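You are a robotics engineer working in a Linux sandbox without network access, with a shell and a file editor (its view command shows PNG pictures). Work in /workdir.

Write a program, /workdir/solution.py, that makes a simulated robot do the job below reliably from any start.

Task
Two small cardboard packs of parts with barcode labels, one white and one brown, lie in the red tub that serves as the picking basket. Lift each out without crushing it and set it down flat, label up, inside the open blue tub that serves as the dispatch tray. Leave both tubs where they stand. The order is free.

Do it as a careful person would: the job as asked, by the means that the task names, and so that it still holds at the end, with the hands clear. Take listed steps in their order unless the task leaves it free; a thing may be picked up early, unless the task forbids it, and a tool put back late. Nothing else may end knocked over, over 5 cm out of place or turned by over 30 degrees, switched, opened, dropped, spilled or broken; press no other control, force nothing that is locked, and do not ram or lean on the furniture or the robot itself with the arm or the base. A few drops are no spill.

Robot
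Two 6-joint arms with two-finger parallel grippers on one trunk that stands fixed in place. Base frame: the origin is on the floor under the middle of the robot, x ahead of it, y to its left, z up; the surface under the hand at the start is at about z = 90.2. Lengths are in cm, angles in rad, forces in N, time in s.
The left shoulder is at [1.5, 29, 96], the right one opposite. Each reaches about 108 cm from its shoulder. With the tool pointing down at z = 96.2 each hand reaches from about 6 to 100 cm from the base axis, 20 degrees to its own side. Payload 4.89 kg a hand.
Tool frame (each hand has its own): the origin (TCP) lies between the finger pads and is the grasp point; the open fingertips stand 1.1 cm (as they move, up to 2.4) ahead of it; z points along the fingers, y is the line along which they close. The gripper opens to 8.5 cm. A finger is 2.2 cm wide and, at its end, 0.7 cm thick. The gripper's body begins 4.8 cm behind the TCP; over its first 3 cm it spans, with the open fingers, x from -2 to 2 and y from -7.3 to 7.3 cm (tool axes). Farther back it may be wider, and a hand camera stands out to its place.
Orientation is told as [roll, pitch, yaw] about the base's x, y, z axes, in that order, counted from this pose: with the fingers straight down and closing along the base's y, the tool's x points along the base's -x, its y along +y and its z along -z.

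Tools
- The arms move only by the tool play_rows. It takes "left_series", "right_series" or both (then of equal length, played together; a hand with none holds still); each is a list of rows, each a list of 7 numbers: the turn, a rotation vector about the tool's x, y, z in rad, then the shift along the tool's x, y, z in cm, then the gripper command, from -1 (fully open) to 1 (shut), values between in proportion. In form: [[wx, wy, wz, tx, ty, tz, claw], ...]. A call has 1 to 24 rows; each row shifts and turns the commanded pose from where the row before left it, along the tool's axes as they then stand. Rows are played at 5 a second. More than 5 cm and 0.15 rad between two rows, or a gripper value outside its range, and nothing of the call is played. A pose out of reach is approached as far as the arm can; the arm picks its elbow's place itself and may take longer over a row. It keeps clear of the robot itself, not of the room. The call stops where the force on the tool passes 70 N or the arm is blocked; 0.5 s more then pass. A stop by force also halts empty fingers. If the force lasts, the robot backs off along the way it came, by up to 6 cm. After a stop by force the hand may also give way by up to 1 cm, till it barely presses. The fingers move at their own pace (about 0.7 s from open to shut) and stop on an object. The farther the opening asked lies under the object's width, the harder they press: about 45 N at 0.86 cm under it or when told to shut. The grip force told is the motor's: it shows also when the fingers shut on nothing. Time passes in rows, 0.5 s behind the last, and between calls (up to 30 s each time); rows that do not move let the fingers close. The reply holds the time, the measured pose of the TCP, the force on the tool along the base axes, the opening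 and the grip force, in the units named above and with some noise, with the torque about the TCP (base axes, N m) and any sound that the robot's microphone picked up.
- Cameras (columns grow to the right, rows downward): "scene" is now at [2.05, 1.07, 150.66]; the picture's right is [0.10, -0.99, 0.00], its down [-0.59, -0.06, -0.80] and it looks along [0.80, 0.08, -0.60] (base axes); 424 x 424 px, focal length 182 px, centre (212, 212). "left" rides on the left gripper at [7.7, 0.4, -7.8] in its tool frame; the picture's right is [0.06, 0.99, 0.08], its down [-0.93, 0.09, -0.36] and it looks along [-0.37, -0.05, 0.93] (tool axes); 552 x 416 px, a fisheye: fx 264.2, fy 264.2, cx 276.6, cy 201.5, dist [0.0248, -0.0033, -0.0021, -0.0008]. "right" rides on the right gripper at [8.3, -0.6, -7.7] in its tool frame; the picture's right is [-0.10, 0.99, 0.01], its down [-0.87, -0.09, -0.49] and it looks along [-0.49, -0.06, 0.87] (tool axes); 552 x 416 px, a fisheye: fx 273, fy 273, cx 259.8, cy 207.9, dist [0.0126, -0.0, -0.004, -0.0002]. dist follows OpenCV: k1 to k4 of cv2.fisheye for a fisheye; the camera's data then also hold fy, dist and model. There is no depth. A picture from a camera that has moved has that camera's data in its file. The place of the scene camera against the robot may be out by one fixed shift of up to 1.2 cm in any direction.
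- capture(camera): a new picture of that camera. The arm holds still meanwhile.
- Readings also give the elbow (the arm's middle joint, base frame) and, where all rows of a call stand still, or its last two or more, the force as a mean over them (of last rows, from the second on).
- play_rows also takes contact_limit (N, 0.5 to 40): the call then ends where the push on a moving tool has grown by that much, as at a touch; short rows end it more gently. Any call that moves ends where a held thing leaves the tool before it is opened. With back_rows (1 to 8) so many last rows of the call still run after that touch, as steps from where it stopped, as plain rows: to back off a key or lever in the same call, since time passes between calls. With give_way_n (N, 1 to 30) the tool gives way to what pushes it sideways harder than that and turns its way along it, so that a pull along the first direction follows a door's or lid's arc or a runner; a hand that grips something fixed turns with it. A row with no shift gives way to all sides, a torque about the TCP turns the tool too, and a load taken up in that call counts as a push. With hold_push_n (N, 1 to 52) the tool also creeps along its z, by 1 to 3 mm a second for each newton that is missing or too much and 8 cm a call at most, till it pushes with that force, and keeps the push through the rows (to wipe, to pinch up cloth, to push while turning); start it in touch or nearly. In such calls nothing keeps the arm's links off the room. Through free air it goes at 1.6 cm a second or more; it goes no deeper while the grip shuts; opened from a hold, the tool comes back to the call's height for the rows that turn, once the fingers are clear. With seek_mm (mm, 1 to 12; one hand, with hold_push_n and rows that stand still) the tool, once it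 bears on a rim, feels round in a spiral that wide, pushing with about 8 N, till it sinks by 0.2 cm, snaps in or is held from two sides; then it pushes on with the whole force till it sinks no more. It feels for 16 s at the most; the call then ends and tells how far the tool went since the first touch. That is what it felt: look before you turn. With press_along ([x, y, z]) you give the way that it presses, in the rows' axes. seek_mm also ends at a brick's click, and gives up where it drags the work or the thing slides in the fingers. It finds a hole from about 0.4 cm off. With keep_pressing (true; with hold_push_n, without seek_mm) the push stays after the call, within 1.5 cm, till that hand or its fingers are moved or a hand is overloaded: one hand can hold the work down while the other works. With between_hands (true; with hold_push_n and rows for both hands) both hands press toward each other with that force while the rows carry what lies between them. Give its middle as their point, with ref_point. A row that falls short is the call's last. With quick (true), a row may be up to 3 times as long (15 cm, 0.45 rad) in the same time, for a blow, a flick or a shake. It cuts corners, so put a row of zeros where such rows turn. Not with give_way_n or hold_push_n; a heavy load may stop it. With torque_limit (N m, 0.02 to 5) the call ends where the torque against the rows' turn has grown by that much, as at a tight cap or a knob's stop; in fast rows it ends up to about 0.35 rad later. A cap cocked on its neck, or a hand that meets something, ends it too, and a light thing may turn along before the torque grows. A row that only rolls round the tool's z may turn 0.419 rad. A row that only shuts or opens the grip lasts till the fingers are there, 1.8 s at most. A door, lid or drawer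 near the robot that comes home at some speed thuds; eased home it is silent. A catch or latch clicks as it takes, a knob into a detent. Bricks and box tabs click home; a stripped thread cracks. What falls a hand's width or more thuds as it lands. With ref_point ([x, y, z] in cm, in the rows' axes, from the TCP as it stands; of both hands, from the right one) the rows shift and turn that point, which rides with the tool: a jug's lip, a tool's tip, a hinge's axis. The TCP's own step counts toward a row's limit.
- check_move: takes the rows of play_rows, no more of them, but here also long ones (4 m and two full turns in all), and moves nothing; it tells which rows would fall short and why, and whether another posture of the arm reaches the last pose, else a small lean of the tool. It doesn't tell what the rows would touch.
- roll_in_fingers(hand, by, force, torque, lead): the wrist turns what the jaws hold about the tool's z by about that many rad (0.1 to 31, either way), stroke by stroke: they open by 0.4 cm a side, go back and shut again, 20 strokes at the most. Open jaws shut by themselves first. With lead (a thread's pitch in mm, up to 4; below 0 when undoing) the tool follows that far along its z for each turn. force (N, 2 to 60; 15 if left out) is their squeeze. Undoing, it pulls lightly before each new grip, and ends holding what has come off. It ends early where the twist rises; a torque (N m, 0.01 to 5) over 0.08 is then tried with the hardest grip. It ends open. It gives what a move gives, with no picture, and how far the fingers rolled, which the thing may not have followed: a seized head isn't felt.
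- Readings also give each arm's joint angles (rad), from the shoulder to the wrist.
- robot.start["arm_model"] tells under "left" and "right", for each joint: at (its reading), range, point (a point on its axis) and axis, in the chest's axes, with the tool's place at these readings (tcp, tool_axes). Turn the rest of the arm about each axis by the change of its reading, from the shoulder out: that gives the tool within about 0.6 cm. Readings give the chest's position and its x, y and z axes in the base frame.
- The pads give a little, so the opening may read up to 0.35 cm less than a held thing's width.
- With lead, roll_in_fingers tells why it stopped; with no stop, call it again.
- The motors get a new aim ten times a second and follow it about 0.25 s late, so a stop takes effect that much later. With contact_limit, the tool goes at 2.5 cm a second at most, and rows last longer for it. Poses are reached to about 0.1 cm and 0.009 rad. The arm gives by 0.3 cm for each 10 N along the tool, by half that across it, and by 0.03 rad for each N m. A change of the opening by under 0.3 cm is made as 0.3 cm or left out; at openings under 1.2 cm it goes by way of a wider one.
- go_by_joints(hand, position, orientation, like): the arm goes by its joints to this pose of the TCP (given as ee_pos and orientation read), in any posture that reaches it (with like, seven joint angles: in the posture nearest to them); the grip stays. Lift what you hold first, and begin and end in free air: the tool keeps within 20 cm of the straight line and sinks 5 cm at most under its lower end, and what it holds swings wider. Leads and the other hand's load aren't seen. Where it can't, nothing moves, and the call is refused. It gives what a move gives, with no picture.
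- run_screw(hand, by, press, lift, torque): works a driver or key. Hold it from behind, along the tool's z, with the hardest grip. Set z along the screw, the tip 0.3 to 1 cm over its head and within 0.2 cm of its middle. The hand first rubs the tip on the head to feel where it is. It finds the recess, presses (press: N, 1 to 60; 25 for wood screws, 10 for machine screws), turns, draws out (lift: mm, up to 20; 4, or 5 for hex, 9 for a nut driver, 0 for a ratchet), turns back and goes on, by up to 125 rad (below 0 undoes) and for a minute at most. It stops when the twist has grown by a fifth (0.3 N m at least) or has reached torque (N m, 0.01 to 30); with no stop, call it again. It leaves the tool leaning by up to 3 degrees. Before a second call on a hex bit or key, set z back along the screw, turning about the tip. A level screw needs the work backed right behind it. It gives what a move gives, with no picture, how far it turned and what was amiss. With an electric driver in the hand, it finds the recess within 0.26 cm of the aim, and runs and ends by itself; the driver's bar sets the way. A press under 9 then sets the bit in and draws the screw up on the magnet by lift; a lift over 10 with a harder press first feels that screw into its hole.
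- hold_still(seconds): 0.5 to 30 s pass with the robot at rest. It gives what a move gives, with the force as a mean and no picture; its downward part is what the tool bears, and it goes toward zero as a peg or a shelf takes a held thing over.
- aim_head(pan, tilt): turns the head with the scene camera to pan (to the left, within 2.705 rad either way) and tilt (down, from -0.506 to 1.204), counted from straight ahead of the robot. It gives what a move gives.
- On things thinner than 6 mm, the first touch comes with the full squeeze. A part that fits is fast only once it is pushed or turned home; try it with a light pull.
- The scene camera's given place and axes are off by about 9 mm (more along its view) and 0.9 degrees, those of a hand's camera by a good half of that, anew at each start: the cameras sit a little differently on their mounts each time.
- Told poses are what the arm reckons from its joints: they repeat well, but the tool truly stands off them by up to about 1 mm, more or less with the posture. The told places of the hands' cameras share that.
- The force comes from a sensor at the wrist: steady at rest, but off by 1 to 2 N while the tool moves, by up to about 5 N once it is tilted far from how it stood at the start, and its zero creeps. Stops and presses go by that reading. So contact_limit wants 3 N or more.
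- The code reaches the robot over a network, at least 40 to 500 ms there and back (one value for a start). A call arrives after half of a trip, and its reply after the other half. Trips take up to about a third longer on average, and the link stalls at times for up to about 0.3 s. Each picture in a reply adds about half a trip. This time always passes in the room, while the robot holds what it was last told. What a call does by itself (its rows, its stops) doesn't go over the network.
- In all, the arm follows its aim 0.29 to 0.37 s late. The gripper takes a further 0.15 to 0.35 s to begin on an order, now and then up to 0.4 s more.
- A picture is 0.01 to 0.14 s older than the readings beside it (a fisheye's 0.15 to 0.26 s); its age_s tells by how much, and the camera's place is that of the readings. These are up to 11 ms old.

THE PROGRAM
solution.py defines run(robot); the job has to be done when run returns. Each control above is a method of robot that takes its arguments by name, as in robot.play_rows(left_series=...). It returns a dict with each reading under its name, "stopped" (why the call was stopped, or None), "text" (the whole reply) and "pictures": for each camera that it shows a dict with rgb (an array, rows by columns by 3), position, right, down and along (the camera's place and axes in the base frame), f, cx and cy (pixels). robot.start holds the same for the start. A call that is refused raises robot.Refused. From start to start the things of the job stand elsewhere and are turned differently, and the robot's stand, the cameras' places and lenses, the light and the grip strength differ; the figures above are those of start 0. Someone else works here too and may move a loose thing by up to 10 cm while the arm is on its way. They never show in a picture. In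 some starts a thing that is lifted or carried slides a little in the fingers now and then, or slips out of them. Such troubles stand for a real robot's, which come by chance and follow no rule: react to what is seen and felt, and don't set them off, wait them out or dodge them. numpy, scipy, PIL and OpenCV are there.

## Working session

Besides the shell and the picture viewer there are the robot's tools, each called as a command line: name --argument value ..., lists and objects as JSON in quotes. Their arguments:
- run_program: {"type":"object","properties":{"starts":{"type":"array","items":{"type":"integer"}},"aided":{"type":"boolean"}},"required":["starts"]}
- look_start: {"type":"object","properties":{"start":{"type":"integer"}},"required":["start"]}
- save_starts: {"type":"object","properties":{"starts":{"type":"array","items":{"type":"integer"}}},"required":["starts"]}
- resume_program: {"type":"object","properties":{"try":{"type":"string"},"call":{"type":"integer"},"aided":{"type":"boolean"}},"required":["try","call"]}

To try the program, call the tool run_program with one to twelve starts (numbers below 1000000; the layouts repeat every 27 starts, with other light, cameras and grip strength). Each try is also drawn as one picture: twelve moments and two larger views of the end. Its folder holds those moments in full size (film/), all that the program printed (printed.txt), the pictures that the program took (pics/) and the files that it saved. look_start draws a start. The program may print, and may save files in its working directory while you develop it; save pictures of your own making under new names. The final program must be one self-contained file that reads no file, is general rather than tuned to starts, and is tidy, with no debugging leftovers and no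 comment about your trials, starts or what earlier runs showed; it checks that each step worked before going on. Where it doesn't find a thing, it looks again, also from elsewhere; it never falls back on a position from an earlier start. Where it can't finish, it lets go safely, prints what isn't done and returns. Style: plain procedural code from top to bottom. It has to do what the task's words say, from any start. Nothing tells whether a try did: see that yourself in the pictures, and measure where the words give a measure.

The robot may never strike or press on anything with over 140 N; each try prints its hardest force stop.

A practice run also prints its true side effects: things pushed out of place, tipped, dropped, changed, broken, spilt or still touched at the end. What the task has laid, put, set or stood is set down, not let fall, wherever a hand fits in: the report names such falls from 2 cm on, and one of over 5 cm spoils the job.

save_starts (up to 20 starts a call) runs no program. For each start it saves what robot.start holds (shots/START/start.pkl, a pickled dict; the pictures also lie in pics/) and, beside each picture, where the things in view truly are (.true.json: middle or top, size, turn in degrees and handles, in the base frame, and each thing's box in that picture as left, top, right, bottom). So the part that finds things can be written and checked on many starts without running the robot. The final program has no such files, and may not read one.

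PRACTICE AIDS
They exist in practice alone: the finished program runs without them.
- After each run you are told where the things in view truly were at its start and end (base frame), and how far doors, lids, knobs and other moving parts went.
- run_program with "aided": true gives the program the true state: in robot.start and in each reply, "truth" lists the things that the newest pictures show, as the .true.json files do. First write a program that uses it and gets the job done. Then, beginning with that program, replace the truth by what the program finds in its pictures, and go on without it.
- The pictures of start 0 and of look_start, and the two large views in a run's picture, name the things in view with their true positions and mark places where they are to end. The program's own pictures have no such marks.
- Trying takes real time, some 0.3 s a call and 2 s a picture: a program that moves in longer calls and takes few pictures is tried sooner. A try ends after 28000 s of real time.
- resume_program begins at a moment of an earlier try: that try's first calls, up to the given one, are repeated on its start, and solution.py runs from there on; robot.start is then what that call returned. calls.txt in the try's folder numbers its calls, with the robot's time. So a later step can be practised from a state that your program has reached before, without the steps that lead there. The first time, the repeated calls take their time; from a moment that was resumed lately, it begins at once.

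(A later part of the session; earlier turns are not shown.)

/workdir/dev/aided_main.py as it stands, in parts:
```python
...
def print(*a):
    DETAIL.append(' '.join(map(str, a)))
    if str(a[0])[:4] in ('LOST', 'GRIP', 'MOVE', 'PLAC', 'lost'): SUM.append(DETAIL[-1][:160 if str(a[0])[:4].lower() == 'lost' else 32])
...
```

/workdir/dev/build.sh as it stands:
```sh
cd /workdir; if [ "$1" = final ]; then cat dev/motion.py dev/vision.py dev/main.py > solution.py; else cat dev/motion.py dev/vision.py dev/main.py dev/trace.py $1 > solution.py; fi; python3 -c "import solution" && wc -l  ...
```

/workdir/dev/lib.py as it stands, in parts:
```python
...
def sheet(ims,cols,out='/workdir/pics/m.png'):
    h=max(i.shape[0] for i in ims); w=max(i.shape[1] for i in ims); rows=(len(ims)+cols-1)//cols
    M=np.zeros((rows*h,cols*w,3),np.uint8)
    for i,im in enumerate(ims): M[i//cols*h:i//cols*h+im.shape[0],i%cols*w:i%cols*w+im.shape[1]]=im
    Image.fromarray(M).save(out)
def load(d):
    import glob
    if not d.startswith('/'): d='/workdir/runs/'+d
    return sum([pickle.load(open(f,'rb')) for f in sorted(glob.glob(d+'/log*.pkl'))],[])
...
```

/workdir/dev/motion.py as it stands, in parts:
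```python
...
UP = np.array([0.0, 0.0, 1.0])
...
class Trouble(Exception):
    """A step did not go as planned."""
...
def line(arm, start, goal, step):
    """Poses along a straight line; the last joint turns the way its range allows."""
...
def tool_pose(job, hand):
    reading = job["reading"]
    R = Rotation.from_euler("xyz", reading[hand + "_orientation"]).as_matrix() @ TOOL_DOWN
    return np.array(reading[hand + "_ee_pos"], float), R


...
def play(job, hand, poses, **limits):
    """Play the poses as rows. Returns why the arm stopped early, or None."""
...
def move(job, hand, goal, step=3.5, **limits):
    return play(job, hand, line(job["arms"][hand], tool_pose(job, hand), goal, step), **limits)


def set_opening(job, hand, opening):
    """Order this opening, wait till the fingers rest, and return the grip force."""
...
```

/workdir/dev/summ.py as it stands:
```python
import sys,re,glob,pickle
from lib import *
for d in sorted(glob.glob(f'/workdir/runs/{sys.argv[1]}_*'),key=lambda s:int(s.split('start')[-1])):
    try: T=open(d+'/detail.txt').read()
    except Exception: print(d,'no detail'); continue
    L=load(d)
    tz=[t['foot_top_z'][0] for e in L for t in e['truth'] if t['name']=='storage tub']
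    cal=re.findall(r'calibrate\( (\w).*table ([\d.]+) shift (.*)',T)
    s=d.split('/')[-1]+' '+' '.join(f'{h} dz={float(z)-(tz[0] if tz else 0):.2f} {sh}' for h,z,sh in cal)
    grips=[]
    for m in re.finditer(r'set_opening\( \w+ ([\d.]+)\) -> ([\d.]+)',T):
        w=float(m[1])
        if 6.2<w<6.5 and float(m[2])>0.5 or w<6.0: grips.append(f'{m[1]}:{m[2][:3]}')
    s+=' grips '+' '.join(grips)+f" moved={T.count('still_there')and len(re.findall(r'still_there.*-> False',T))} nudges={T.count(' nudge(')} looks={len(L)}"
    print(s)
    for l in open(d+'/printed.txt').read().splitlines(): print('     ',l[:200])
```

```bash
cd /workdir/dev && grep -n -B8 -A6 "sag.*-> 3.00" ../runs/024_start39/detail.txt | cut -c1-260; cat show.py
```

```text
73- 106.4 look( right) -> pic #16 brown[47.5, 25.0, 110.7]/-78.0/0 white[51.0, 16.2, 91.7]/-78.0/0 tub[49.1, 18.7, 96.2]/-78.0/0
74- 106.4 sag( right brown ([0.05, 0.0, 0.45],[0.0, 0.0, -1.0])) -> 0.20 
75- 109.8 travel( right ([55.74, -12.93, 111.18],[0.0, 0.0, -1.0]) 3.00) -> None | [55.73, -13.01, 111.1] F=[-0.3, 0.3, -0.6] T=[-0.05, -0.05, 0.0] w=5.98 g=1.9
76- 117.1 move( right ([55.74, -12.93, 96.42],[0.0, 0.0, -1.0]) 0.50) -> None | [55.75, -12.99, 96.39] F=[0.4, 0.7, -0.3] T=[-0.1, 0.06, 0.01] w=5.98 g=1.9
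77- 121.5 move( right ([55.74, -12.93, 92.02],[0.0, 0.0, -1.0]) 0.25) -> stopped in row 18 (right hand): the force on the tool changed by as much as was asked; the commanded pose now  | [55.7, -13.01, 92.37] F=[-0.3, 0.2, 0.2] T=[-0.04, -0.03, 0.01] w=5.98 g=2
78- 121.5 lower( right ([55.74, -12.93, 92.42],[0.0, 0.0, -1.0])) -> -0.05 
79- 122.5 look( right) -> pic #17 brown[55.6, -12.8, 92.0]/-75.0/0 white[51.0, 16.2, 91.7]/-78.0/0 tub[57.0, -18.1, 96.2]/105.0/0 tub[49.1, 18.7, 96.2]/-78.0/0
80- 122.5 measure_packs(pic [55.7, -13.0, 89.18] 20.00 ()) -> {..} 
81: 122.5 sag( right brown ([0.05, 0.0, 0.45],[0.0, 0.0, -1.0])) -> 3.00 
82- 125.7 set_opening( right 8.50) -> 0.00 | [55.7, -13.0, 92.39] F=[-0.4, 0.4, 0.8] T=[-0.05, -0.05, 0.01] w=8.5 g=0.0
83- 126.9 move( right ([55.7, -13.0, 93.89],[-0.0, 0.0, -1.0]) 0.50) -> None | [55.69, -13.01, 93.94] F=[0.0, 0.3, 0.1] T=[-0.05, -0.01, -0.01] w=8.5 g=0.2
84- 129.4 move( right ([55.7, -13.0, 111.18],[-0.0, 0.0, -1.0]) 2.00) -> None | [55.72, -12.93, 111.1] F=[-0.4, 0.1, 0.1] T=[-0.03, -0.05, 0.0] w=8.5 g=0.0
85- 130.4 look( right) -> pic #18 brown[55.6, -12.8, 91.9]/-75.0/0 white[51.0, 16.2, 91.7]/-78.0/0 tub[57.0, -18.1, 96.2]/105.0/0 tub[49.1, 18.7, 96.2]/-78.0/0
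86- 130.4 measure_packs(pic [55.75, -12.98, 89.18] 10.00 ()) -> {..} brown@[55.61, -12.78, 91.89] yaw -75.2 up [-0.0, 0.0, 1.0] s=1.72
87- 130.4 transfer( plan brown c=0.0 right ([47.83, 24.79, 92.48],[0.0, 0.0, -1.0]) spot [55.75, -12.98, 91.98]) -> None 
from lib import *
ims=[]
for a in sys.argv[1:]:
    k,i=a.split(':'); L=load(k); e=L[int(i)]; pic=e['pic']; p=np.array(e['reading'][e['cam']+'_ee_pos']) if e['cam']!='scene' else np.array([50,0,0])
    im=pic['rgb'].copy()
    F=measure_packs(pic,np.array([p[0],p[1],e.get('table') or [x['foot_top_z'][0] for x in e['truth'] if x['name']=='storage tub'][0]]),19)
    for n,col in (('white',(0,255,0)),('brown',(255,255,0))):
        pk=F.get(n)
        if pk:
            draw(pic,box_outline(pk['size'],(pic['position']-pk['centre'])@pk['axes']),pk['centre'],pk['axes'],im,col)
            print(a,n,pk['centre'],np.round(pk.get('info',0),2))
    cv2.putText(im,a,(5,15),0,0.5,(255,255,255)); ims.append(im)
sheet(ims,3)
```

```bash
cd /workdir/dev && python3 - <<'E'
from lib import *
L=load('024_start39')
ims=[L[i]['pic']['rgb'].copy() for i in (16,17,18)]
sheet(ims,3)
E
cat lib.py; cat sagev.py
```

```text
import sys; sys.path.insert(0,'/workdir/dev')
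exec(open('/workdir/dev/motion.py').read()); exec(open('/workdir/dev/vision.py').read())
from geo import logs
import time, pickle, json
from PIL import Image
NAMES = {"cup hooks box": "white", "o-rings box": "brown"}
def true_tubs(truth):
    out={}
    packs=[t for t in truth if t['name'] in NAMES]
    blue=[t for t in truth if t['name']=='tub blue']
    for t in truth:
        if t['name']=='storage tub':
            a=np.radians(t['yaw']); c=np.array(t['centre'])-0.5*np.array([np.cos(a),np.sin(a),0]); c[2]=t['foot_top_z'][0]
            n=('blue' if np.linalg.norm(np.array(blue[0]['top'][:2])-c[:2])<5 else 'red') if blue else ('red' if any(np.linalg.norm(np.array(p['centre'][:2])-c[:2])<13 for p in packs) else 'blue')
            out[n]=np.array([*c,a])
    return out
def true_packs(truth):
    return {NAMES[t['name']]:dict(name=NAMES[t['name']],size=PACK_SIZE[NAMES[t['name']]],centre=np.array(t['centre']),axes=turn(UP,np.radians(t['yaw'])),tilt=t['tilt']) for t in truth if t['name'] in NAMES}
def dang(a,m=np.pi): return np.degrees((a+m/2)%m-m/2)
np.set_printoptions(precision=2,suppress=True,linewidth=200)

def draw(pic,pieces,centre,axes,im=None,col=(0,255,0),sc=1):
    if im is None: im=cv2.resize(pic['rgb'],None,fx=sc,fy=sc,interpolation=cv2.INTER_CUBIC)
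    for q in project(pic,centre+pieces@axes.T):
        if q.min()>-500: cv2.line(im,*[tuple((((v+0.5)*sc-0.5)*16).astype(int)) for v in q],col,1,cv2.LINE_AA,4)
    return im
def sheet(ims,cols,out='/workdir/pics/m.png'):
    h=max(i.shape[0] for i in ims); w=max(i.shape[1] for i in ims); rows=(len(ims)+cols-1)//cols
    M=np.zeros((rows*h,cols*w,3),np.uint8)
    for i,im in enumerate(ims): M[i//cols*h:i//cols*h+im.shape[0],i%cols*w:i%cols*w+im.shape[1]]=im
    Image.fromarray(M).save(out)
def load(d):
    import glob
    if not d.startswith('/'): d='/workdir/runs/'+d
    return sum([pickle.load(open(f,'rb')) for f in sorted(glob.glob(d+'/log*.pkl'))],[])
cv2.setNumThreads(1)
from lib import *
from ev import tp
import glob,os
from multiprocessing import Pool
def one(f):
    L=load(f); k=f.split('/')[-1]; out=[]
    for i,e in enumerate(L[:40]):
        if e['cam']=='scene' or not e['truth'] or not true_packs(e['truth']): continue
        p,R=tp(e); z=[x['foot_top_z'][0] for e2 in L for x in e2['truth'] if x['name']=='storage tub'][0]
        if abs(p[2]-z-22)>1.5: continue
        n,t=min(true_packs(e['truth']).items(),key=lambda x:np.linalg.norm(x[1]['centre'][:2]-p[:2]))
        if np.linalg.norm(t['centre'][:2]-p[:2])>4 or abs(t['axes'][:,0]@R[:,1])>0.3: continue
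        meant=dict(t,centre=p-UP*(3-t['size'][2]/2)); true=meant['centre'][2]-t['centre'][2]
        far=project(e['pic'],pack_top(meant)-R[:,0]*t['size'][0]/2)[1]
        for cut in (-99,20):
            pic=dict(e['pic'],rgb=e['pic']['rgb'][:int(far-cut)])
            pk,s=max([fit_pack(pic,dict(meant,centre=meant['centre']-sl*UP),0.05) for sl in range(4)],key=lambda x:x[1])
            out.append((k,i,n,cut,true,meant['centre'][2]-pk['centre'][2],s,label_match(pic,pk),t['tilt']))
    return out
if __name__=='__main__':
    with Pool(2) as P: R=sum(P.map(one,[os.path.dirname(f) for a in sys.argv[1:] for f in sorted(glob.glob(f'/workdir/runs/{a}*/log.pkl'))],1),[])
    for n in PACK_SIZE:
      for cut in (-99,20):
        A=np.array([r[4:] for r in R if r[2]==n and r[3]==cut]); H=A[A[:,0]<5]; E=A[A[:,0]>=5]
        print(n,cut,'held',len(H),'err',np.percentile(H[:,1]-H[:,0],[0,5,50,95,100]),'sup',np.percentile(H[:,2],[0,5,50]),'lab',np.percentile(H[:,3],[0,5,50]),'| empty',len(E),'sup',np.percentile(E[:,2],[50,95,100]),'lab',np.percentile(E[:,3],[50,95,100]))
    for r in R:
        if r[4]<5 and r[6]+r[7]<1.35 or r[4]>5 and r[6]+r[7]>0.95: print(r[:4],np.array(r[4:]))
```

View /workdir/pics/m.png

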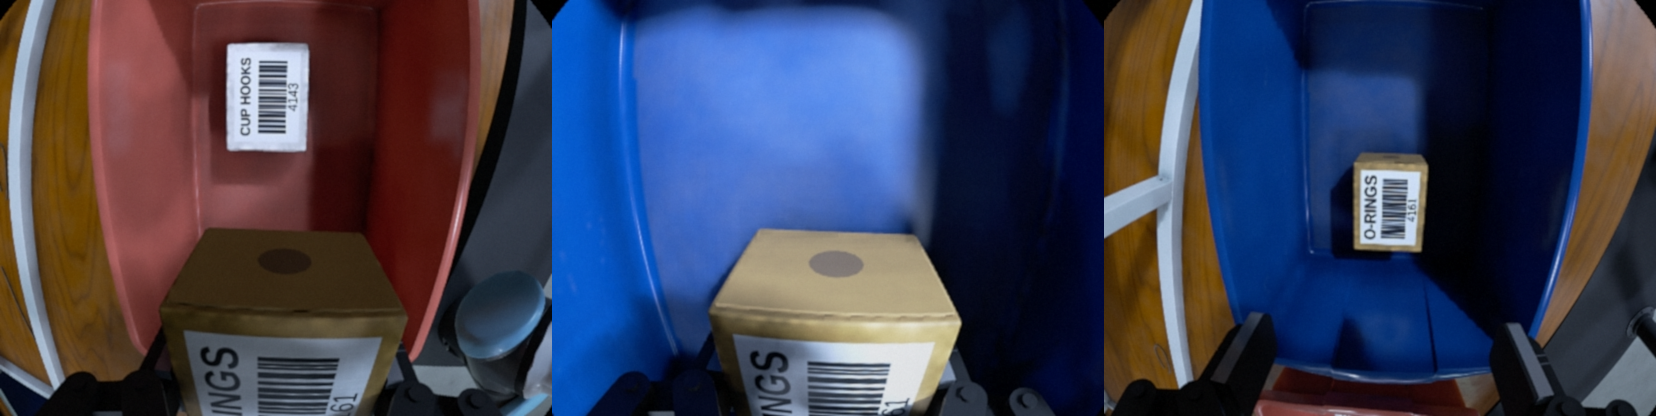

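```bash
cd /workdir && grep -il "slip\|left the tool\|leaves" runs/*/printed.txt runs/*/detail.txt runs/*/calls.txt 2>/dev/null; grep -ih "left the\|slip" runs/*/printed.txt runs/*/detail.txt | cut -c1-250 | head -30; ls runs | wc -l
```

```text
runs/007_start12/printed.txt
runs/007_start29/printed.txt
runs/007_start30/printed.txt
runs/007_start12/detail.txt
runs/007_start29/detail.txt
runs/007_start30/detail.txt
LOST stopped in row 5 (left hand): the held thing left the tool; the commanded pose is now the measured one
LOST stopped in row 5 (left hand): the held thing left the tool; the commanded pose is now the measured one
LOST stopped in row 5 (left hand): the held thing left the tool; the commanded pose is now the measured one
LOST stopped in row 5 (left hand): the held thing left the tool; the commanded pose is now the measured one
LOST stopped in row 5 (left hand): the held thing left the tool; the commanded pose is now the measured one
LOST stopped in row 5 (left hand): the held thing left the tool; the commanded pose is now the measured one
105
```

```bash
cd /workdir && ls runs | cut -d_ -f1 | uniq -c; for s in 12 29 30; do grep -B5 -A3 "LOST" runs/007_start$s/printed.txt | cut -c1-220; echo; done
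```

```text
      1 002
      8 003
      3 004
      5 005
      6 006
     12 007
      4 008
      1 009
      1 010
     10 011
      3 012
      4 013
      4 014
      1 015
      1 016
      1 017
      1 018
      1 019
      1 020
      1 021
     12 022
     12 023
     12 024
GRIP brown 0.2 (6.53, 2.0)
LOST stopped in row 5 (left hand): the held thing left the tool; the commanded pose is now the measured one
lost     t=34.4 left [47.7, 25.01, 95.36] w=8.53 f=0.1 [('o-r', [47.7, 25.0, 91.9], -78.0, 0), ('cup', [50.3, 13.3, 91.7], -78.0, 0)] 
GRIP brown 0.2 (5.85, 0.0)
LOST None
lost     t=76.6 left [55.59, -12.84, 96.4] w=8.53 f=0.0 [('o-r', [47.7, 25.0, 91.9], -78.0, 0), ('cup', [50.3, 13.3, 91.7], -78.0, 0)] 
GRIP brown 0.2 (5.85, 0.1)
LOST None
lost     t=120.1 left [55.63, -12.88, 96.44] w=8.53 f=0.1 [('o-r', [47.7, 25.0, 91.9], -78.0, 0), ('cup', [50.3, 13.3, 91.7], -78.0, 0)] 
GRIP brown 0.2 (5.85, 0.2)
LOST None
lost     t=163.5 left [55.53, -12.85, 96.42] w=8.53 f=0.0 [('o-r', [47.7, 25.0, 91.9], -78.0, 0), ('cup', [50.3, 13.3, 91.7], -78.0, 0)] 
GRIP brown 0.2 (5.85, 0.1)
LOST None
lost     t=207.0 left [55.6, -12.76, 96.39] w=8.53 f=0.0 [('o-r', [47.7, 25.0, 91.9], -78.0, 0), ('cup', [50.3, 13.3, 91.7], -78.0, 0)] 
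GRIP brown 0.2 (5.85, 0.1)
LOST None
lost     t=250.9 left [55.56, -12.82, 96.42] w=8.53 f=0.0 [('o-r', [47.7, 25.0, 91.9], -78.0, 0), ('cup', [50.3, 13.3, 91.7], -78.0, 0)] 
GRIP brown 0.2 (5.85, 0.0)
LOST None
lost     t=294.1 left [55.61, -12.8, 96.51] w=8.53 f=0.0 [('o-r', [47.7, 25.0, 91.9], -78.0, 0), ('cup', [50.3, 13.3, 91.7], -78.0, 0)] 
GRIP brown 0.2 (5.85, 0.2)
LOST None
lost     t=337.8 left [55.59, -12.8, 96.54] w=8.53 f=0.0 [('o-r', [47.7, 25.0, 91.9], -78.0, 0), ('cup', [50.3, 13.3, 91.7], -78.0, 0)] 
GRIP brown 0.2 (5.85, 0.0)
LOST None
lost     t=381.7 left [55.66, -12.68, 96.41] w=8.53 f=0.0 [('o-r', [47.7, 25.0, 91.9], -78.0, 0), ('cup', [50.3, 13.3, 91.7], -78.0, 0)] 
GRIP brown 0.2 (5.85, 0.1)
LOST None
lost     t=424.9 left [55.6, -12.83, 96.43] w=8.53 f=0.1 [('o-r', [47.7, 25.0, 91.9], -78.0, 0), ('cup', [50.3, 13.3, 91.7], -78.0, 0)] 

GRIP brown 0.2 (5.92, 5.5)
PLACE dz 0.68 [0.7, 0.1, 1.1] st
MOVED at pre
GRIP white 0.2 (6.45, 6.6)
LOST stopped in row 5 (left hand): the held thing left the tool; the commanded pose is now the measured one
lost     t=91.6 left [48.57, 31.56, 99.9] w=8.51 f=0.1 [('o-r', [51.2, 43.1, 92.4], -103.0, 0), ('cup', [48.8, 31.6, 92.1], -104.0, 0)] 

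GRIP brown 0.2 (5.95, 4.7)
PLACE dz 1.58 [0.3, -0.4, 0.6] s
GRIP white 0.2 (6.43, 6.5)
LOST stopped in row 5 (left hand): the held thing left the tool; the commanded pose is now the measured one
lost     t=74.5 left [49.15, 6.93, 105.56] w=8.52 f=0.1 [('o-r', [36.7, 68.0, 92.0], -24.0, 0), ('cup', [49.3, 6.9, 91.8], 102.0, 0)] 
GRIP white 0.2 (6.43, 6.4)
PLACE dz 1.0 [0.8, 0.0, -1.9] st
```

run_program --starts '[12,29,30,27,28,31,32,118,119,120,121]' --aided true

```text
start 12: the program ran to its end; ended at 189 s after 98 calls; force stops 0; side effects: none; picture: runs/025_start12/film.png
truly, at the start (base frame, cm): o-rings box middle [47.7, 25.0, 91.9], turned -78.0 degrees; tub blue top [57.1, -18.6, 89.4], turned 105.0 degrees; cup hooks box middle [50.3, 13.3, 91.7], turned -78.0 degrees; storage tub middle [57.0, -18.1, 96.2], turned 105.0 degrees; storage tub middle [49.1, 18.7, 96.2], turned -78.0 degrees; twine offcut middle [87.1, 30.2, 89.3]
truly, at the end (base frame, cm): o-rings box middle [58.8, -24.4, 91.9], turned 105.0 degrees; tub blue top [57.1, -18.6, 89.4], turned 105.0 degrees; cup hooks box middle [55.8, -13.1, 91.7], turned 105.0 degrees; storage tub middle [57.0, -18.1, 96.2], turned 105.0 degrees

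start 29: the program ran to its end; ended at 252 s after 135 calls; force stops 0; side effects: none; picture: runs/025_start29/film.png
truly, at the start (base frame, cm): o-rings box middle [64.7, -10.6, 92.4], turned 106.0 degrees; tub blue top [50.0, 37.5, 89.9], turned 77.0 degrees; cup hooks box middle [61.4, 1.0, 92.1], turned 106.0 degrees; storage tub middle [50.1, 37.9, 96.6], turned 77.0 degrees; storage tub middle [62.9, -4.3, 96.6], turned 106.0 degrees; kraft paper roll middle [70.2, -62.0, 101.6], turned 78.0 degrees
truly, at the end (base frame, cm): o-rings box middle [51.4, 43.3, 92.4], turned -103.0 degrees; tub blue top [50.0, 37.5, 89.9], turned 77.0 degrees; cup hooks box middle [48.6, 31.6, 92.1], turned -103.0 degrees; storage tub middle [50.1, 37.9, 96.6], turned 77.0 degrees; kraft paper roll middle [70.2, -62.0, 101.6], turned 78.0 degrees
Trouble: the white pack is not where it was

start 30: the program ran to its end; ended at 184 s after 100 calls; force stops 0; side effects: none; picture: runs/025_start30/film.png
truly, at the start (base frame, cm): o-rings box middle [51.3, -4.9, 92.0], turned 100.0 degrees; tub blue top [42.3, 65.5, 89.5], turned 156.0 degrees; cup hooks box middle [49.2, 6.9, 91.8], turned 100.0 degrees; storage tub middle [41.8, 65.7, 96.3], turned 156.0 degrees; storage tub middle [50.2, 1.5, 96.3], turned 100.0 degrees
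truly, at the end (base frame, cm): o-rings box middle [47.8, 63.1, 92.0], turned 156.0 degrees; tub blue top [42.3, 65.5, 89.5], turned 156.0 degrees; cup hooks box middle [37.2, 67.8, 91.8], turned 156.0 degrees; storage tub middle [41.8, 65.7, 96.3], turned 156.0 degrees; kraft paper roll middle [63.5, -49.2, 101.2], turned 122.0 degrees

start 27: the program ran to its end; ended at 200 s after 100 calls; force stops 0; side effects: none; picture: runs/025_start27/film.png
truly, at the start (base frame, cm): o-rings box middle [56.0, -28.0, 93.0], turned 81.0 degrees; tub blue top [66.1, 22.9, 90.5], turned -28.0 degrees; cup hooks box middle [57.8, -16.1, 92.7], turned 81.0 degrees; storage tub middle [57.0, -21.6, 97.2], turned 81.0 degrees; storage tub middle [66.6, 22.6, 97.2], turned -28.0 degrees
truly, at the end (base frame, cm): o-rings box middle [60.8, 25.7, 93.0], turned -28.0 degrees; tub blue top [66.1, 22.9, 90.5], turned -28.0 degrees; cup hooks box middle [71.5, 20.1, 92.7], turned -28.0 degrees; storage tub middle [66.6, 22.6, 97.2], turned -28.0 degrees; kraft paper roll middle [52.4, -73.6, 102.2], turned 116.0 degrees; twine offcut middle [92.5, 29.7, 90.4]

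start 28: the program ran to its end; ended at 193 s after 105 calls; force stops 0; side effects: none; picture: runs/025_start28/film.png
truly, at the start (base frame, cm): o-rings box middle [64.8, 42.1, 93.0], turned 112.0 degrees; tub blue top [52.5, -6.5, 90.5], turned 105.0 degrees; cup hooks box middle [60.4, 53.3, 92.7], turned 112.0 degrees; storage tub middle [52.3, -6.0, 97.2], turned 105.0 degrees; storage tub middle [62.4, 48.1, 97.2], turned 112.0 degrees
truly, at the end (base frame, cm): o-rings box middle [54.1, -12.4, 93.0], turned 104.0 degrees; tub blue top [52.5, -6.5, 90.5], turned 105.0 degrees; cup hooks box middle [51.2, -0.7, 92.7], turned 104.0 degrees; storage tub middle [52.3, -6.0, 97.2], turned 105.0 degrees; kraft paper roll middle [56.2, -64.0, 102.2], turned 94.0 degrees

start 31: the program ran to its end; ended at 194 s after 100 calls; force stops 0; side effects: none; picture: runs/025_start31/film.png
truly, at the start (base frame, cm): o-rings box middle [61.0, -22.9, 93.1], turned 104.0 degrees; tub blue top [53.2, 42.8, 90.6], turned 124.0 degrees; cup hooks box middle [58.2, -11.2, 92.9], turned 104.0 degrees; storage tub middle [59.5, -16.5, 97.4], turned 104.0 degrees; storage tub middle [52.9, 43.2, 97.4], turned 124.0 degrees
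truly, at the end (base frame, cm): o-rings box middle [56.6, 37.9, 93.1], turned 124.0 degrees; tub blue top [53.2, 42.8, 90.6], turned 124.0 degrees; cup hooks box middle [50.0, 47.7, 92.9], turned 123.0 degrees; storage tub middle [52.9, 43.2, 97.4], turned 124.0 degrees; kraft paper roll middle [66.8, -66.8, 102.3], turned 128.0 degrees

start 32: the program ran to its end; ended at 201 s after 97 calls; force stops 0; side effects: none; picture: runs/025_start32/film.png
truly, at the start (base frame, cm): o-rings box middle [56.1, -2.8, 93.4], turned 85.0 degrees; tub blue top [66.9, 59.7, 90.9], turned -16.0 degrees; cup hooks box middle [57.2, 9.1, 93.1], turned 85.0 degrees; storage tub middle [56.7, 3.6, 97.6], turned 85.0 degrees; storage tub middle [67.4, 59.6, 97.6], turned -16.0 degrees
truly, at the end (base frame, cm): o-rings box middle [61.2, 61.6, 93.4], turned -16.0 degrees; tub blue top [66.9, 59.7, 90.9], turned -16.0 degrees; cup hooks box middle [72.8, 58.1, 93.1], turned -16.0 degrees; storage tub middle [67.4, 59.6, 97.6], turned -16.0 degrees; kraft paper roll middle [70.9, -50.4, 102.6], turned 79.0 degrees

start 118: the program ran to its end; ended at 263 s after 122 calls; force stops 0; side effects: none; picture: runs/025_start118/film.png
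truly, at the start (base frame, cm): o-rings box middle [50.3, -22.7, 93.5], turned 103.0 degrees; tub blue top [58.3, 48.3, 91.0], turned 107.0 degrees; cup hooks box middle [47.6, -11.0, 93.3], turned 103.0 degrees; storage tub middle [48.9, -16.3, 97.8], turned 103.0 degrees; storage tub middle [58.2, 48.8, 97.8], turned 107.0 degrees
truly, at the end (base frame, cm): o-rings box middle [60.4, 42.5, 93.5], turned 107.0 degrees; tub blue top [58.3, 48.3, 91.0], turned 107.0 degrees; cup hooks box middle [56.7, 54.0, 93.3], turned 107.0 degrees; storage tub middle [58.2, 48.8, 97.8], turned 107.0 degrees; kraft paper roll middle [49.7, -75.9, 102.7], turned 45.0 degrees

start 119: the program ran to its end; ended at 238 s after 122 calls; force stops 0; side effects: none; picture: runs/025_start119/film.png
truly, at the start (base frame, cm): o-rings box middle [50.8, 48.6, 92.6], turned -80.0 degrees; tub blue top [57.4, 2.9, 90.1], turned 88.0 degrees; cup hooks box middle [52.9, 36.8, 92.4], turned -80.0 degrees; storage tub middle [57.5, 3.4, 96.9], turned 88.0 degrees; storage tub middle [52.0, 42.2, 96.9], turned -80.0 degrees
truly, at the end (base frame, cm): o-rings box middle [57.8, 8.9, 92.6], turned -92.0 degrees; tub blue top [57.4, 2.9, 90.1], turned 88.0 degrees; cup hooks box middle [57.4, -3.1, 92.4], turned -92.0 degrees; storage tub middle [57.5, 3.4, 96.9], turned 88.0 degrees; kraft paper roll middle [64.7, -57.0, 101.8], turned 136.0 degrees

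start 120: the program ran to its end; ended at 208 s after 100 calls; force stops 0; side effects: none; picture: runs/025_start120/film.png
truly, at the start (base frame, cm): o-rings box middle [47.7, 25.0, 91.9], turned -78.0 degrees; tub blue top [57.1, -18.6, 89.4], turned 105.0 degrees; cup hooks box middle [50.3, 13.3, 91.7], turned -78.0 degrees; storage tub middle [57.0, -18.1, 96.2], turned 105.0 degrees; storage tub middle [49.1, 18.7, 96.2], turned -78.0 degrees
truly, at the end (base frame, cm): o-rings box middle [58.7, -24.6, 91.9], turned 105.0 degrees; tub blue top [57.1, -18.6, 89.4], turned 105.0 degrees; cup hooks box middle [55.6, -13.0, 91.7], turned 105.0 degrees; storage tub middle [57.0, -18.1, 96.2], turned 105.0 degrees

start 121: the program ran to its end; ended at 221 s after 103 calls; force stops 0; side effects: none; picture: runs/025_start121/film.png
truly, at the start (base frame, cm): o-rings box middle [55.5, -2.5, 92.1], turned 95.0 degrees; tub blue top [51.1, 51.9, 89.6], turned 4.0 degrees; cup hooks box middle [54.4, 9.5, 91.8], turned 95.0 degrees; storage tub middle [51.6, 52.0, 96.3], turned 4.0 degrees; storage tub middle [54.9, 4.0, 96.3], turned 95.0 degrees
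truly, at the end (base frame, cm): o-rings box middle [45.2, 51.7, 92.1], turned 5.0 degrees; tub blue top [51.1, 51.9, 89.6], turned 4.0 degrees; cup hooks box middle [57.0, 52.6, 91.8], turned 5.0 degrees; storage tub middle [51.6, 52.0, 96.3], turned 4.0 degrees; kraft paper roll middle [51.6, -59.3, 101.3], turned 35.0 degrees
```

```bash
cd /workdir/dev && python3 summ.py 025; for d in ../runs/025_*; do echo -n "$(basename $d): "; grep -h " sag" $d/detail.txt | sed 's/.*-> //' | tr '\n' ' '; echo; done; grep -B12 -A12 "raised" ../runs/025_start29/detail.txt | cut -c1-230
```

```text
025_start12 r dz=0.00 [0.06, 0.41, 0.32] grips 6.42:3.6 5.92:2.8 moved=0 nudges=0 looks=23
025_start27 l dz=-0.08 [0.5, 0.55, -0.48] grips 6.42:2.5 5.92:1.8 5.91:1.0 5.90:3.5 moved=0 nudges=0 looks=23
025_start28 l dz=0.00 [0.25, 0.09, -0.02] grips 6.42:1.6 6.41:0.6 6.40:4.0 5.92:1.9 5.91:1.0 5.90:3.4 moved=0 nudges=0 looks=23
025_start29 l dz=0.01 [0.92, 0.45, -0.56] grips 5.92:1.9 5.91:0.5 5.90:3.3 6.42:2.9 moved=0 nudges=1 looks=31
      Trouble: the white pack is not where it was
025_start30 l dz=0.00 [0.2, 0.71, 0.12] grips 6.42:2.8 5.92:1.9 5.91:0.7 5.90:3.4 moved=0 nudges=0 looks=23
025_start31 l dz=-0.03 [0.31, 0.4, 0.47] grips 6.42:2.1 5.92:1.3 5.91:1.4 5.90:2.5 moved=0 nudges=0 looks=23
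025_start32 l dz=-0.09 [0.01, 0.04, -0.33] grips 6.42:3.2 5.92:2.0 moved=0 nudges=0 looks=23
025_start118 l dz=0.08 [-0.44, 0.75, 0.63] grips 6.42:3.7 5.92:3.3 moved=1 nudges=1 looks=30
025_start119 l dz=0.12 [-0.16, 0.09, 0.61] grips 5.92:2.0 6.42:4.2 moved=1 nudges=1 looks=30
025_start120 r dz=0.14 [0.18, 0.72, 0.43] grips 6.42:2.4 5.92:0.9 5.91:2.6 moved=0 nudges=0 looks=23
025_start121 l dz=-0.16 [0.68, 0.32, -0.4] grips 6.42:2.5 5.92:1.9 5.91:1.3 5.90:0.5 5.89:3.1 moved=0 nudges=0 looks=23
025_start118: 0.06  0.04  0.15  0.16  
025_start119: 0.21  0.06  0.09  -0.01  
025_start12: -0.02  -0.02  0.09  0.03  
025_start120: -0.16  -0.25  -0.15  -0.12  
025_start121: 0.12  -0.04  0.27  0.25  
025_start27: -0.04  -0.35  0.06  -0.04  
025_start28: 0.04  -0.03  0.09  0.06  
025_start29: 0.06  0.01  -0.03  -0.19  
025_start30: -0.20  -0.17  -0.02  -0.17  
025_start31: -0.09  -0.32  -0.02  -0.23  
025_start32: 0.02  0.02  0.17  -0.05  
  55.8 travel( left ([61.04, -5.12, 120.54],[0.07, 0.0, -1.0]) 4.00) -> None | [60.83, -5.09, 120.66] F=[0.3, -1.0, -0.4] T=[0.13, 0.04, 0.0] w=8.51 g=0.0
  56.9 look( left) -> pic #9 brown[64.7, -10.6, 92.4]/106.0/0 white[61.4, 1.0, 92.1]/106.0/0 tub[62.9, -4.3, 96.6]/106.0/0
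  56.9 measure_packs(pic [63.03, -4.77, 89.61] 19.00 ()) -> {..} white@[61.44, 0.92, 92.25] yaw 105.6 up [-0.0, -0.0, 1.0] s=1.74 ; brown@[64.81, -10.56, 92.11] yaw 106.0 up [-0.0, 0.0, 1.0] s=1.71
  56.9 look_into( left red [64.08, -4.85, 90.2, 1.85]) -> True [63.03, -4.77, 89.61, 1.85]
  56.9 plan_move( [white,brown]) -> plan white c=0.0 left ([61.46, 0.95, 92.91],[0.0, 0.0, -1.0]) spot [51.49, 43.28, 92.16] 
  62.4 travel( left ([61.46, 0.95, 111.61],[0.0, 0.0, -1.0]) 3.00) -> None | [61.51, 0.86, 111.56] F=[0.3, 0.3, 0.0] T=[-0.05, 0.05, 0.0] w=8.51 g=0.0
  63.6 look( left) -> pic #10 brown[64.7, -10.6, 92.4]/106.0/0 white[61.4, 1.0, 92.1]/106.0/0 tub[62.9, -4.3, 96.6]/106.0/0 tub[50.1, 37.9, 96.6]/77.0/0
  63.6 measure_packs(pic [61.46, 0.95, 89.61] 15.00 [white@[61.46, 0.95, 92.16] yaw 105.6 up [0.0, 0.0, 1.0]]) -> {..} white@[61.38, 0.97, 92.35] yaw 105.6 up [-0.0, 0.0, 1.0] s=1.78 ; brown@[64.63, -10.48, 91.97] yaw 105.8 up [0.
  63.6 still_there( left white 0.70) -> True 
  66.7 travel( left ([61.36, 1.03, 98.41],[0.0, 0.0, -1.0]) 3.00) -> None | [61.35, 1.13, 98.34] F=[0.4, 0.8, 0.3] T=[-0.11, 0.07, 0.01] w=8.51 g=0.0
  67.8 look( left) -> pic #11 brown[64.7, -10.6, 92.4]/106.0/0 white[57.4, 0.3, 92.1]/106.0/0 tub[62.9, -4.3, 96.6]/106.0/0 tub[50.1, 37.9, 96.6]/77.0/0
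  67.8 measure_packs(pic [61.36, 1.03, 89.61] 15.00 [white@[61.36, 1.03, 92.16] yaw 105.6 up [0.0, 0.0, 1.0]]) -> {..} brown@[57.88, 1.42, 91.99] yaw -74.5 up [-0.0, 0.0, 1.0] s=1.25
   still_there raised the white pack is not where it was
   hover raised the white pack is not where it was
   transfer raised the white pack is not where it was
  71.5 set_opening( left 8.50) -> 0.10 | [61.36, 1.13, 98.36] F=[0.6, 0.6, 0.1] T=[-0.08, 0.08, 0.01] w=8.51 g=0.1
  72.8 move( left ([61.36, 1.13, 99.86],[0.0, 0.0, -1.0]) 0.50) -> None | [61.37, 1.12, 99.89] F=[0.4, 0.1, -0.5] T=[-0.02, 0.05, -0.02] w=8.51 g=0.0
  74.7 move( left ([61.36, 1.13, 111.61],[0.0, 0.0, -1.0]) 2.00) -> None | [61.39, 1.09, 111.57] F=[0.6, -0.1, -0.3] T=[0.01, 0.09, -0.01] w=8.51 g=0.0
  74.7 let_go() -> None 
  80.0 travel( left ([49.14, 37.67, 120.61],[0.0, 0.0, -1.0]) 4.00) -> None | [49.0, 37.54, 120.6] F=[0.2, 0.0, 0.0] T=[-0.02, 0.02, 0.0] w=8.51 g=0.1
  81.1 look( left) -> pic #12 brown[64.7, -10.6, 92.4]/106.0/0 white[57.4, 0.3, 92.1]/106.0/0 tub[50.1, 37.9, 96.6]/77.0/0
  81.1 measure_packs(pic [50.09, 37.46, 89.61] 19.00 ()) -> {..} 
  81.1 look_into( left blue [50.12, 37.44, 89.61, 1.34]) -> True [50.09, 37.46, 89.61, 1.34]
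  86.2 travel( left ([61.04, -5.04, 120.58],[0.03, 0.0, -1.0]) 4.00) -> None | [61.01, -4.91, 120.82] F=[-0.1, 0.2, -0.7] T=[-0.03, -0.01, -0.01] w=8.51 g=0.1
  87.3 look( left) -> pic #13 brown[64.7, -10.6, 92.4]/106.0/0 white[57.4, 0.3, 92.1]/106.0/0 tub[62.9, -4.3, 96.6]/106.0/0
  87.3 measure_packs(pic [63.03, -4.72, 89.61] 19.00 ()) -> {..} brown@[64.8, -10.51, 92.14] yaw 106.0 up [-0.0, 0.0, 1.0] s=1.72 ; white@[57.53, 0.37, 92.22] yaw 104.3 up [-0.0, -0.0, 1.0] s=1.49
  87.3 look_into( left red [63.03, -4.77, 89.61, 1.85]) -> True [63.03, -4.72, 89.61, 1.85]
```

```bash
cd /workdir/dev && python3 show.py 025_start29:10 025_start29:11 025_start29:13
```

```text
025_start29:10 white [61.38  0.97 92.35] 0
025_start29:10 brown [ 64.63 -10.48  91.97] 0
025_start29:11 brown [57.81  1.59 91.85] 0
025_start29:13 white [57.53  0.37 92.22] 0
025_start29:13 brown [ 64.8  -10.51  92.14] 0
```

View /workdir/pics/m.png

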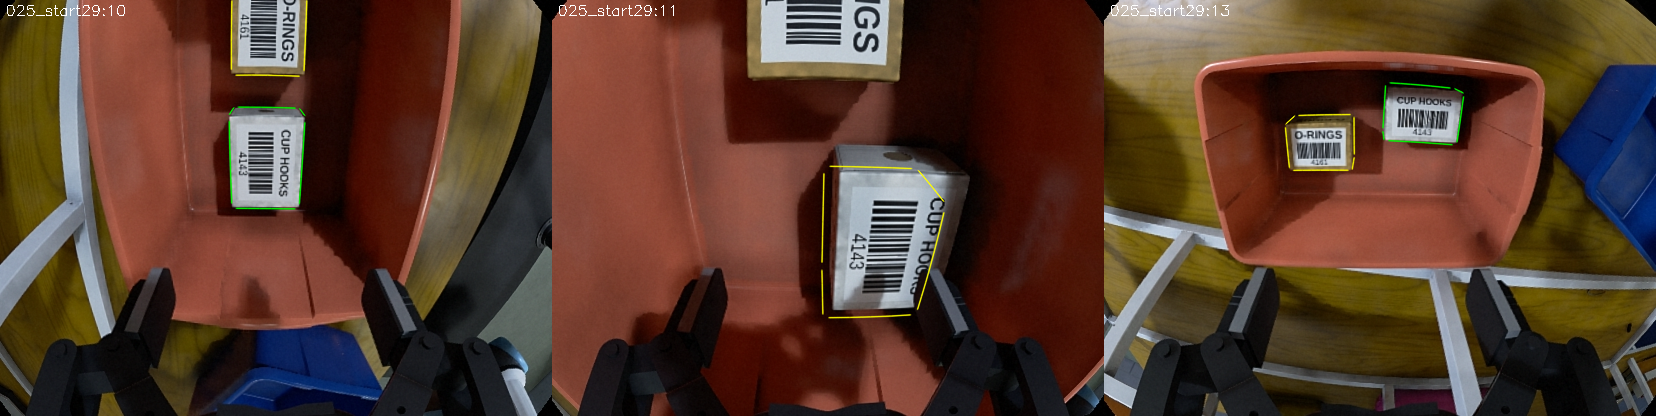

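```bash
cd /workdir && cat > dev/exp_drop.py <<'E'

_rng = np.random.default_rng()
_MODE = {"n": 0}
_rise, _go = rise, go
def _blink(job, hand):
    w = job["opening"][hand]
    set_opening(job, hand, w + 0.7); set_opening(job, hand, w + 0.35); set_opening(job, hand, w)
def rise(job, hand):
    if job["taken_at"] and _MODE["n"] < 2:
        _MODE["n"] += 1
        mode = _MODE["mode"] = _rng.choice(["lift", "slide", "carry", "lower"], p=[0.35, 0.3, 0.2, 0.15])
        p, R = tool_pose(job, hand)
        if mode == "lift":
            h = _rng.uniform(4, 14); print("EXP drop at", round(h, 1))
            move(job, hand, (p + h * UP, R), 1.0); _blink(job, hand)
            if _rng.random() < 0.5: return "the held thing left the tool"
        if mode == "slide":
            h = _rng.uniform(1.0, 2.6); print("EXP slide", round(h, 1))
            w = job["opening"][hand]; set_opening(job, hand, w + 0.7)
            move(job, hand, (p + h * UP, R), 1.0); _blink(job, hand) if 0 else None
            set_opening(job, hand, w + 0.35); set_opening(job, hand, w)
    return _rise(job, hand)
def go(job, hand, goal, step=4.0):
    mode = _MODE.pop("mode", None) if job["taken_at"] else None
    if mode == "carry":
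        poses = line(job["arms"][hand], tool_pose(job, hand), goal, step); k = _rng.integers(1, len(poses) + 1)
        play(job, hand, poses[:k]); print("EXP drop in carry", k, len(poses), tool_pose(job, hand)[0]); _blink(job, hand)
        raise Trouble("the held thing left the tool")
    _go(job, hand, goal, step)
    if mode == "lower":
        h = _rng.uniform(0, 12); print("EXP drop in lowering", round(h, 1))
        move(job, hand, (goal[0] - h * UP, goal[1]), 1.0); _blink(job, hand)
E
sh dev/build.sh dev/exp_drop.py
```

```text
1138 solution.py
```

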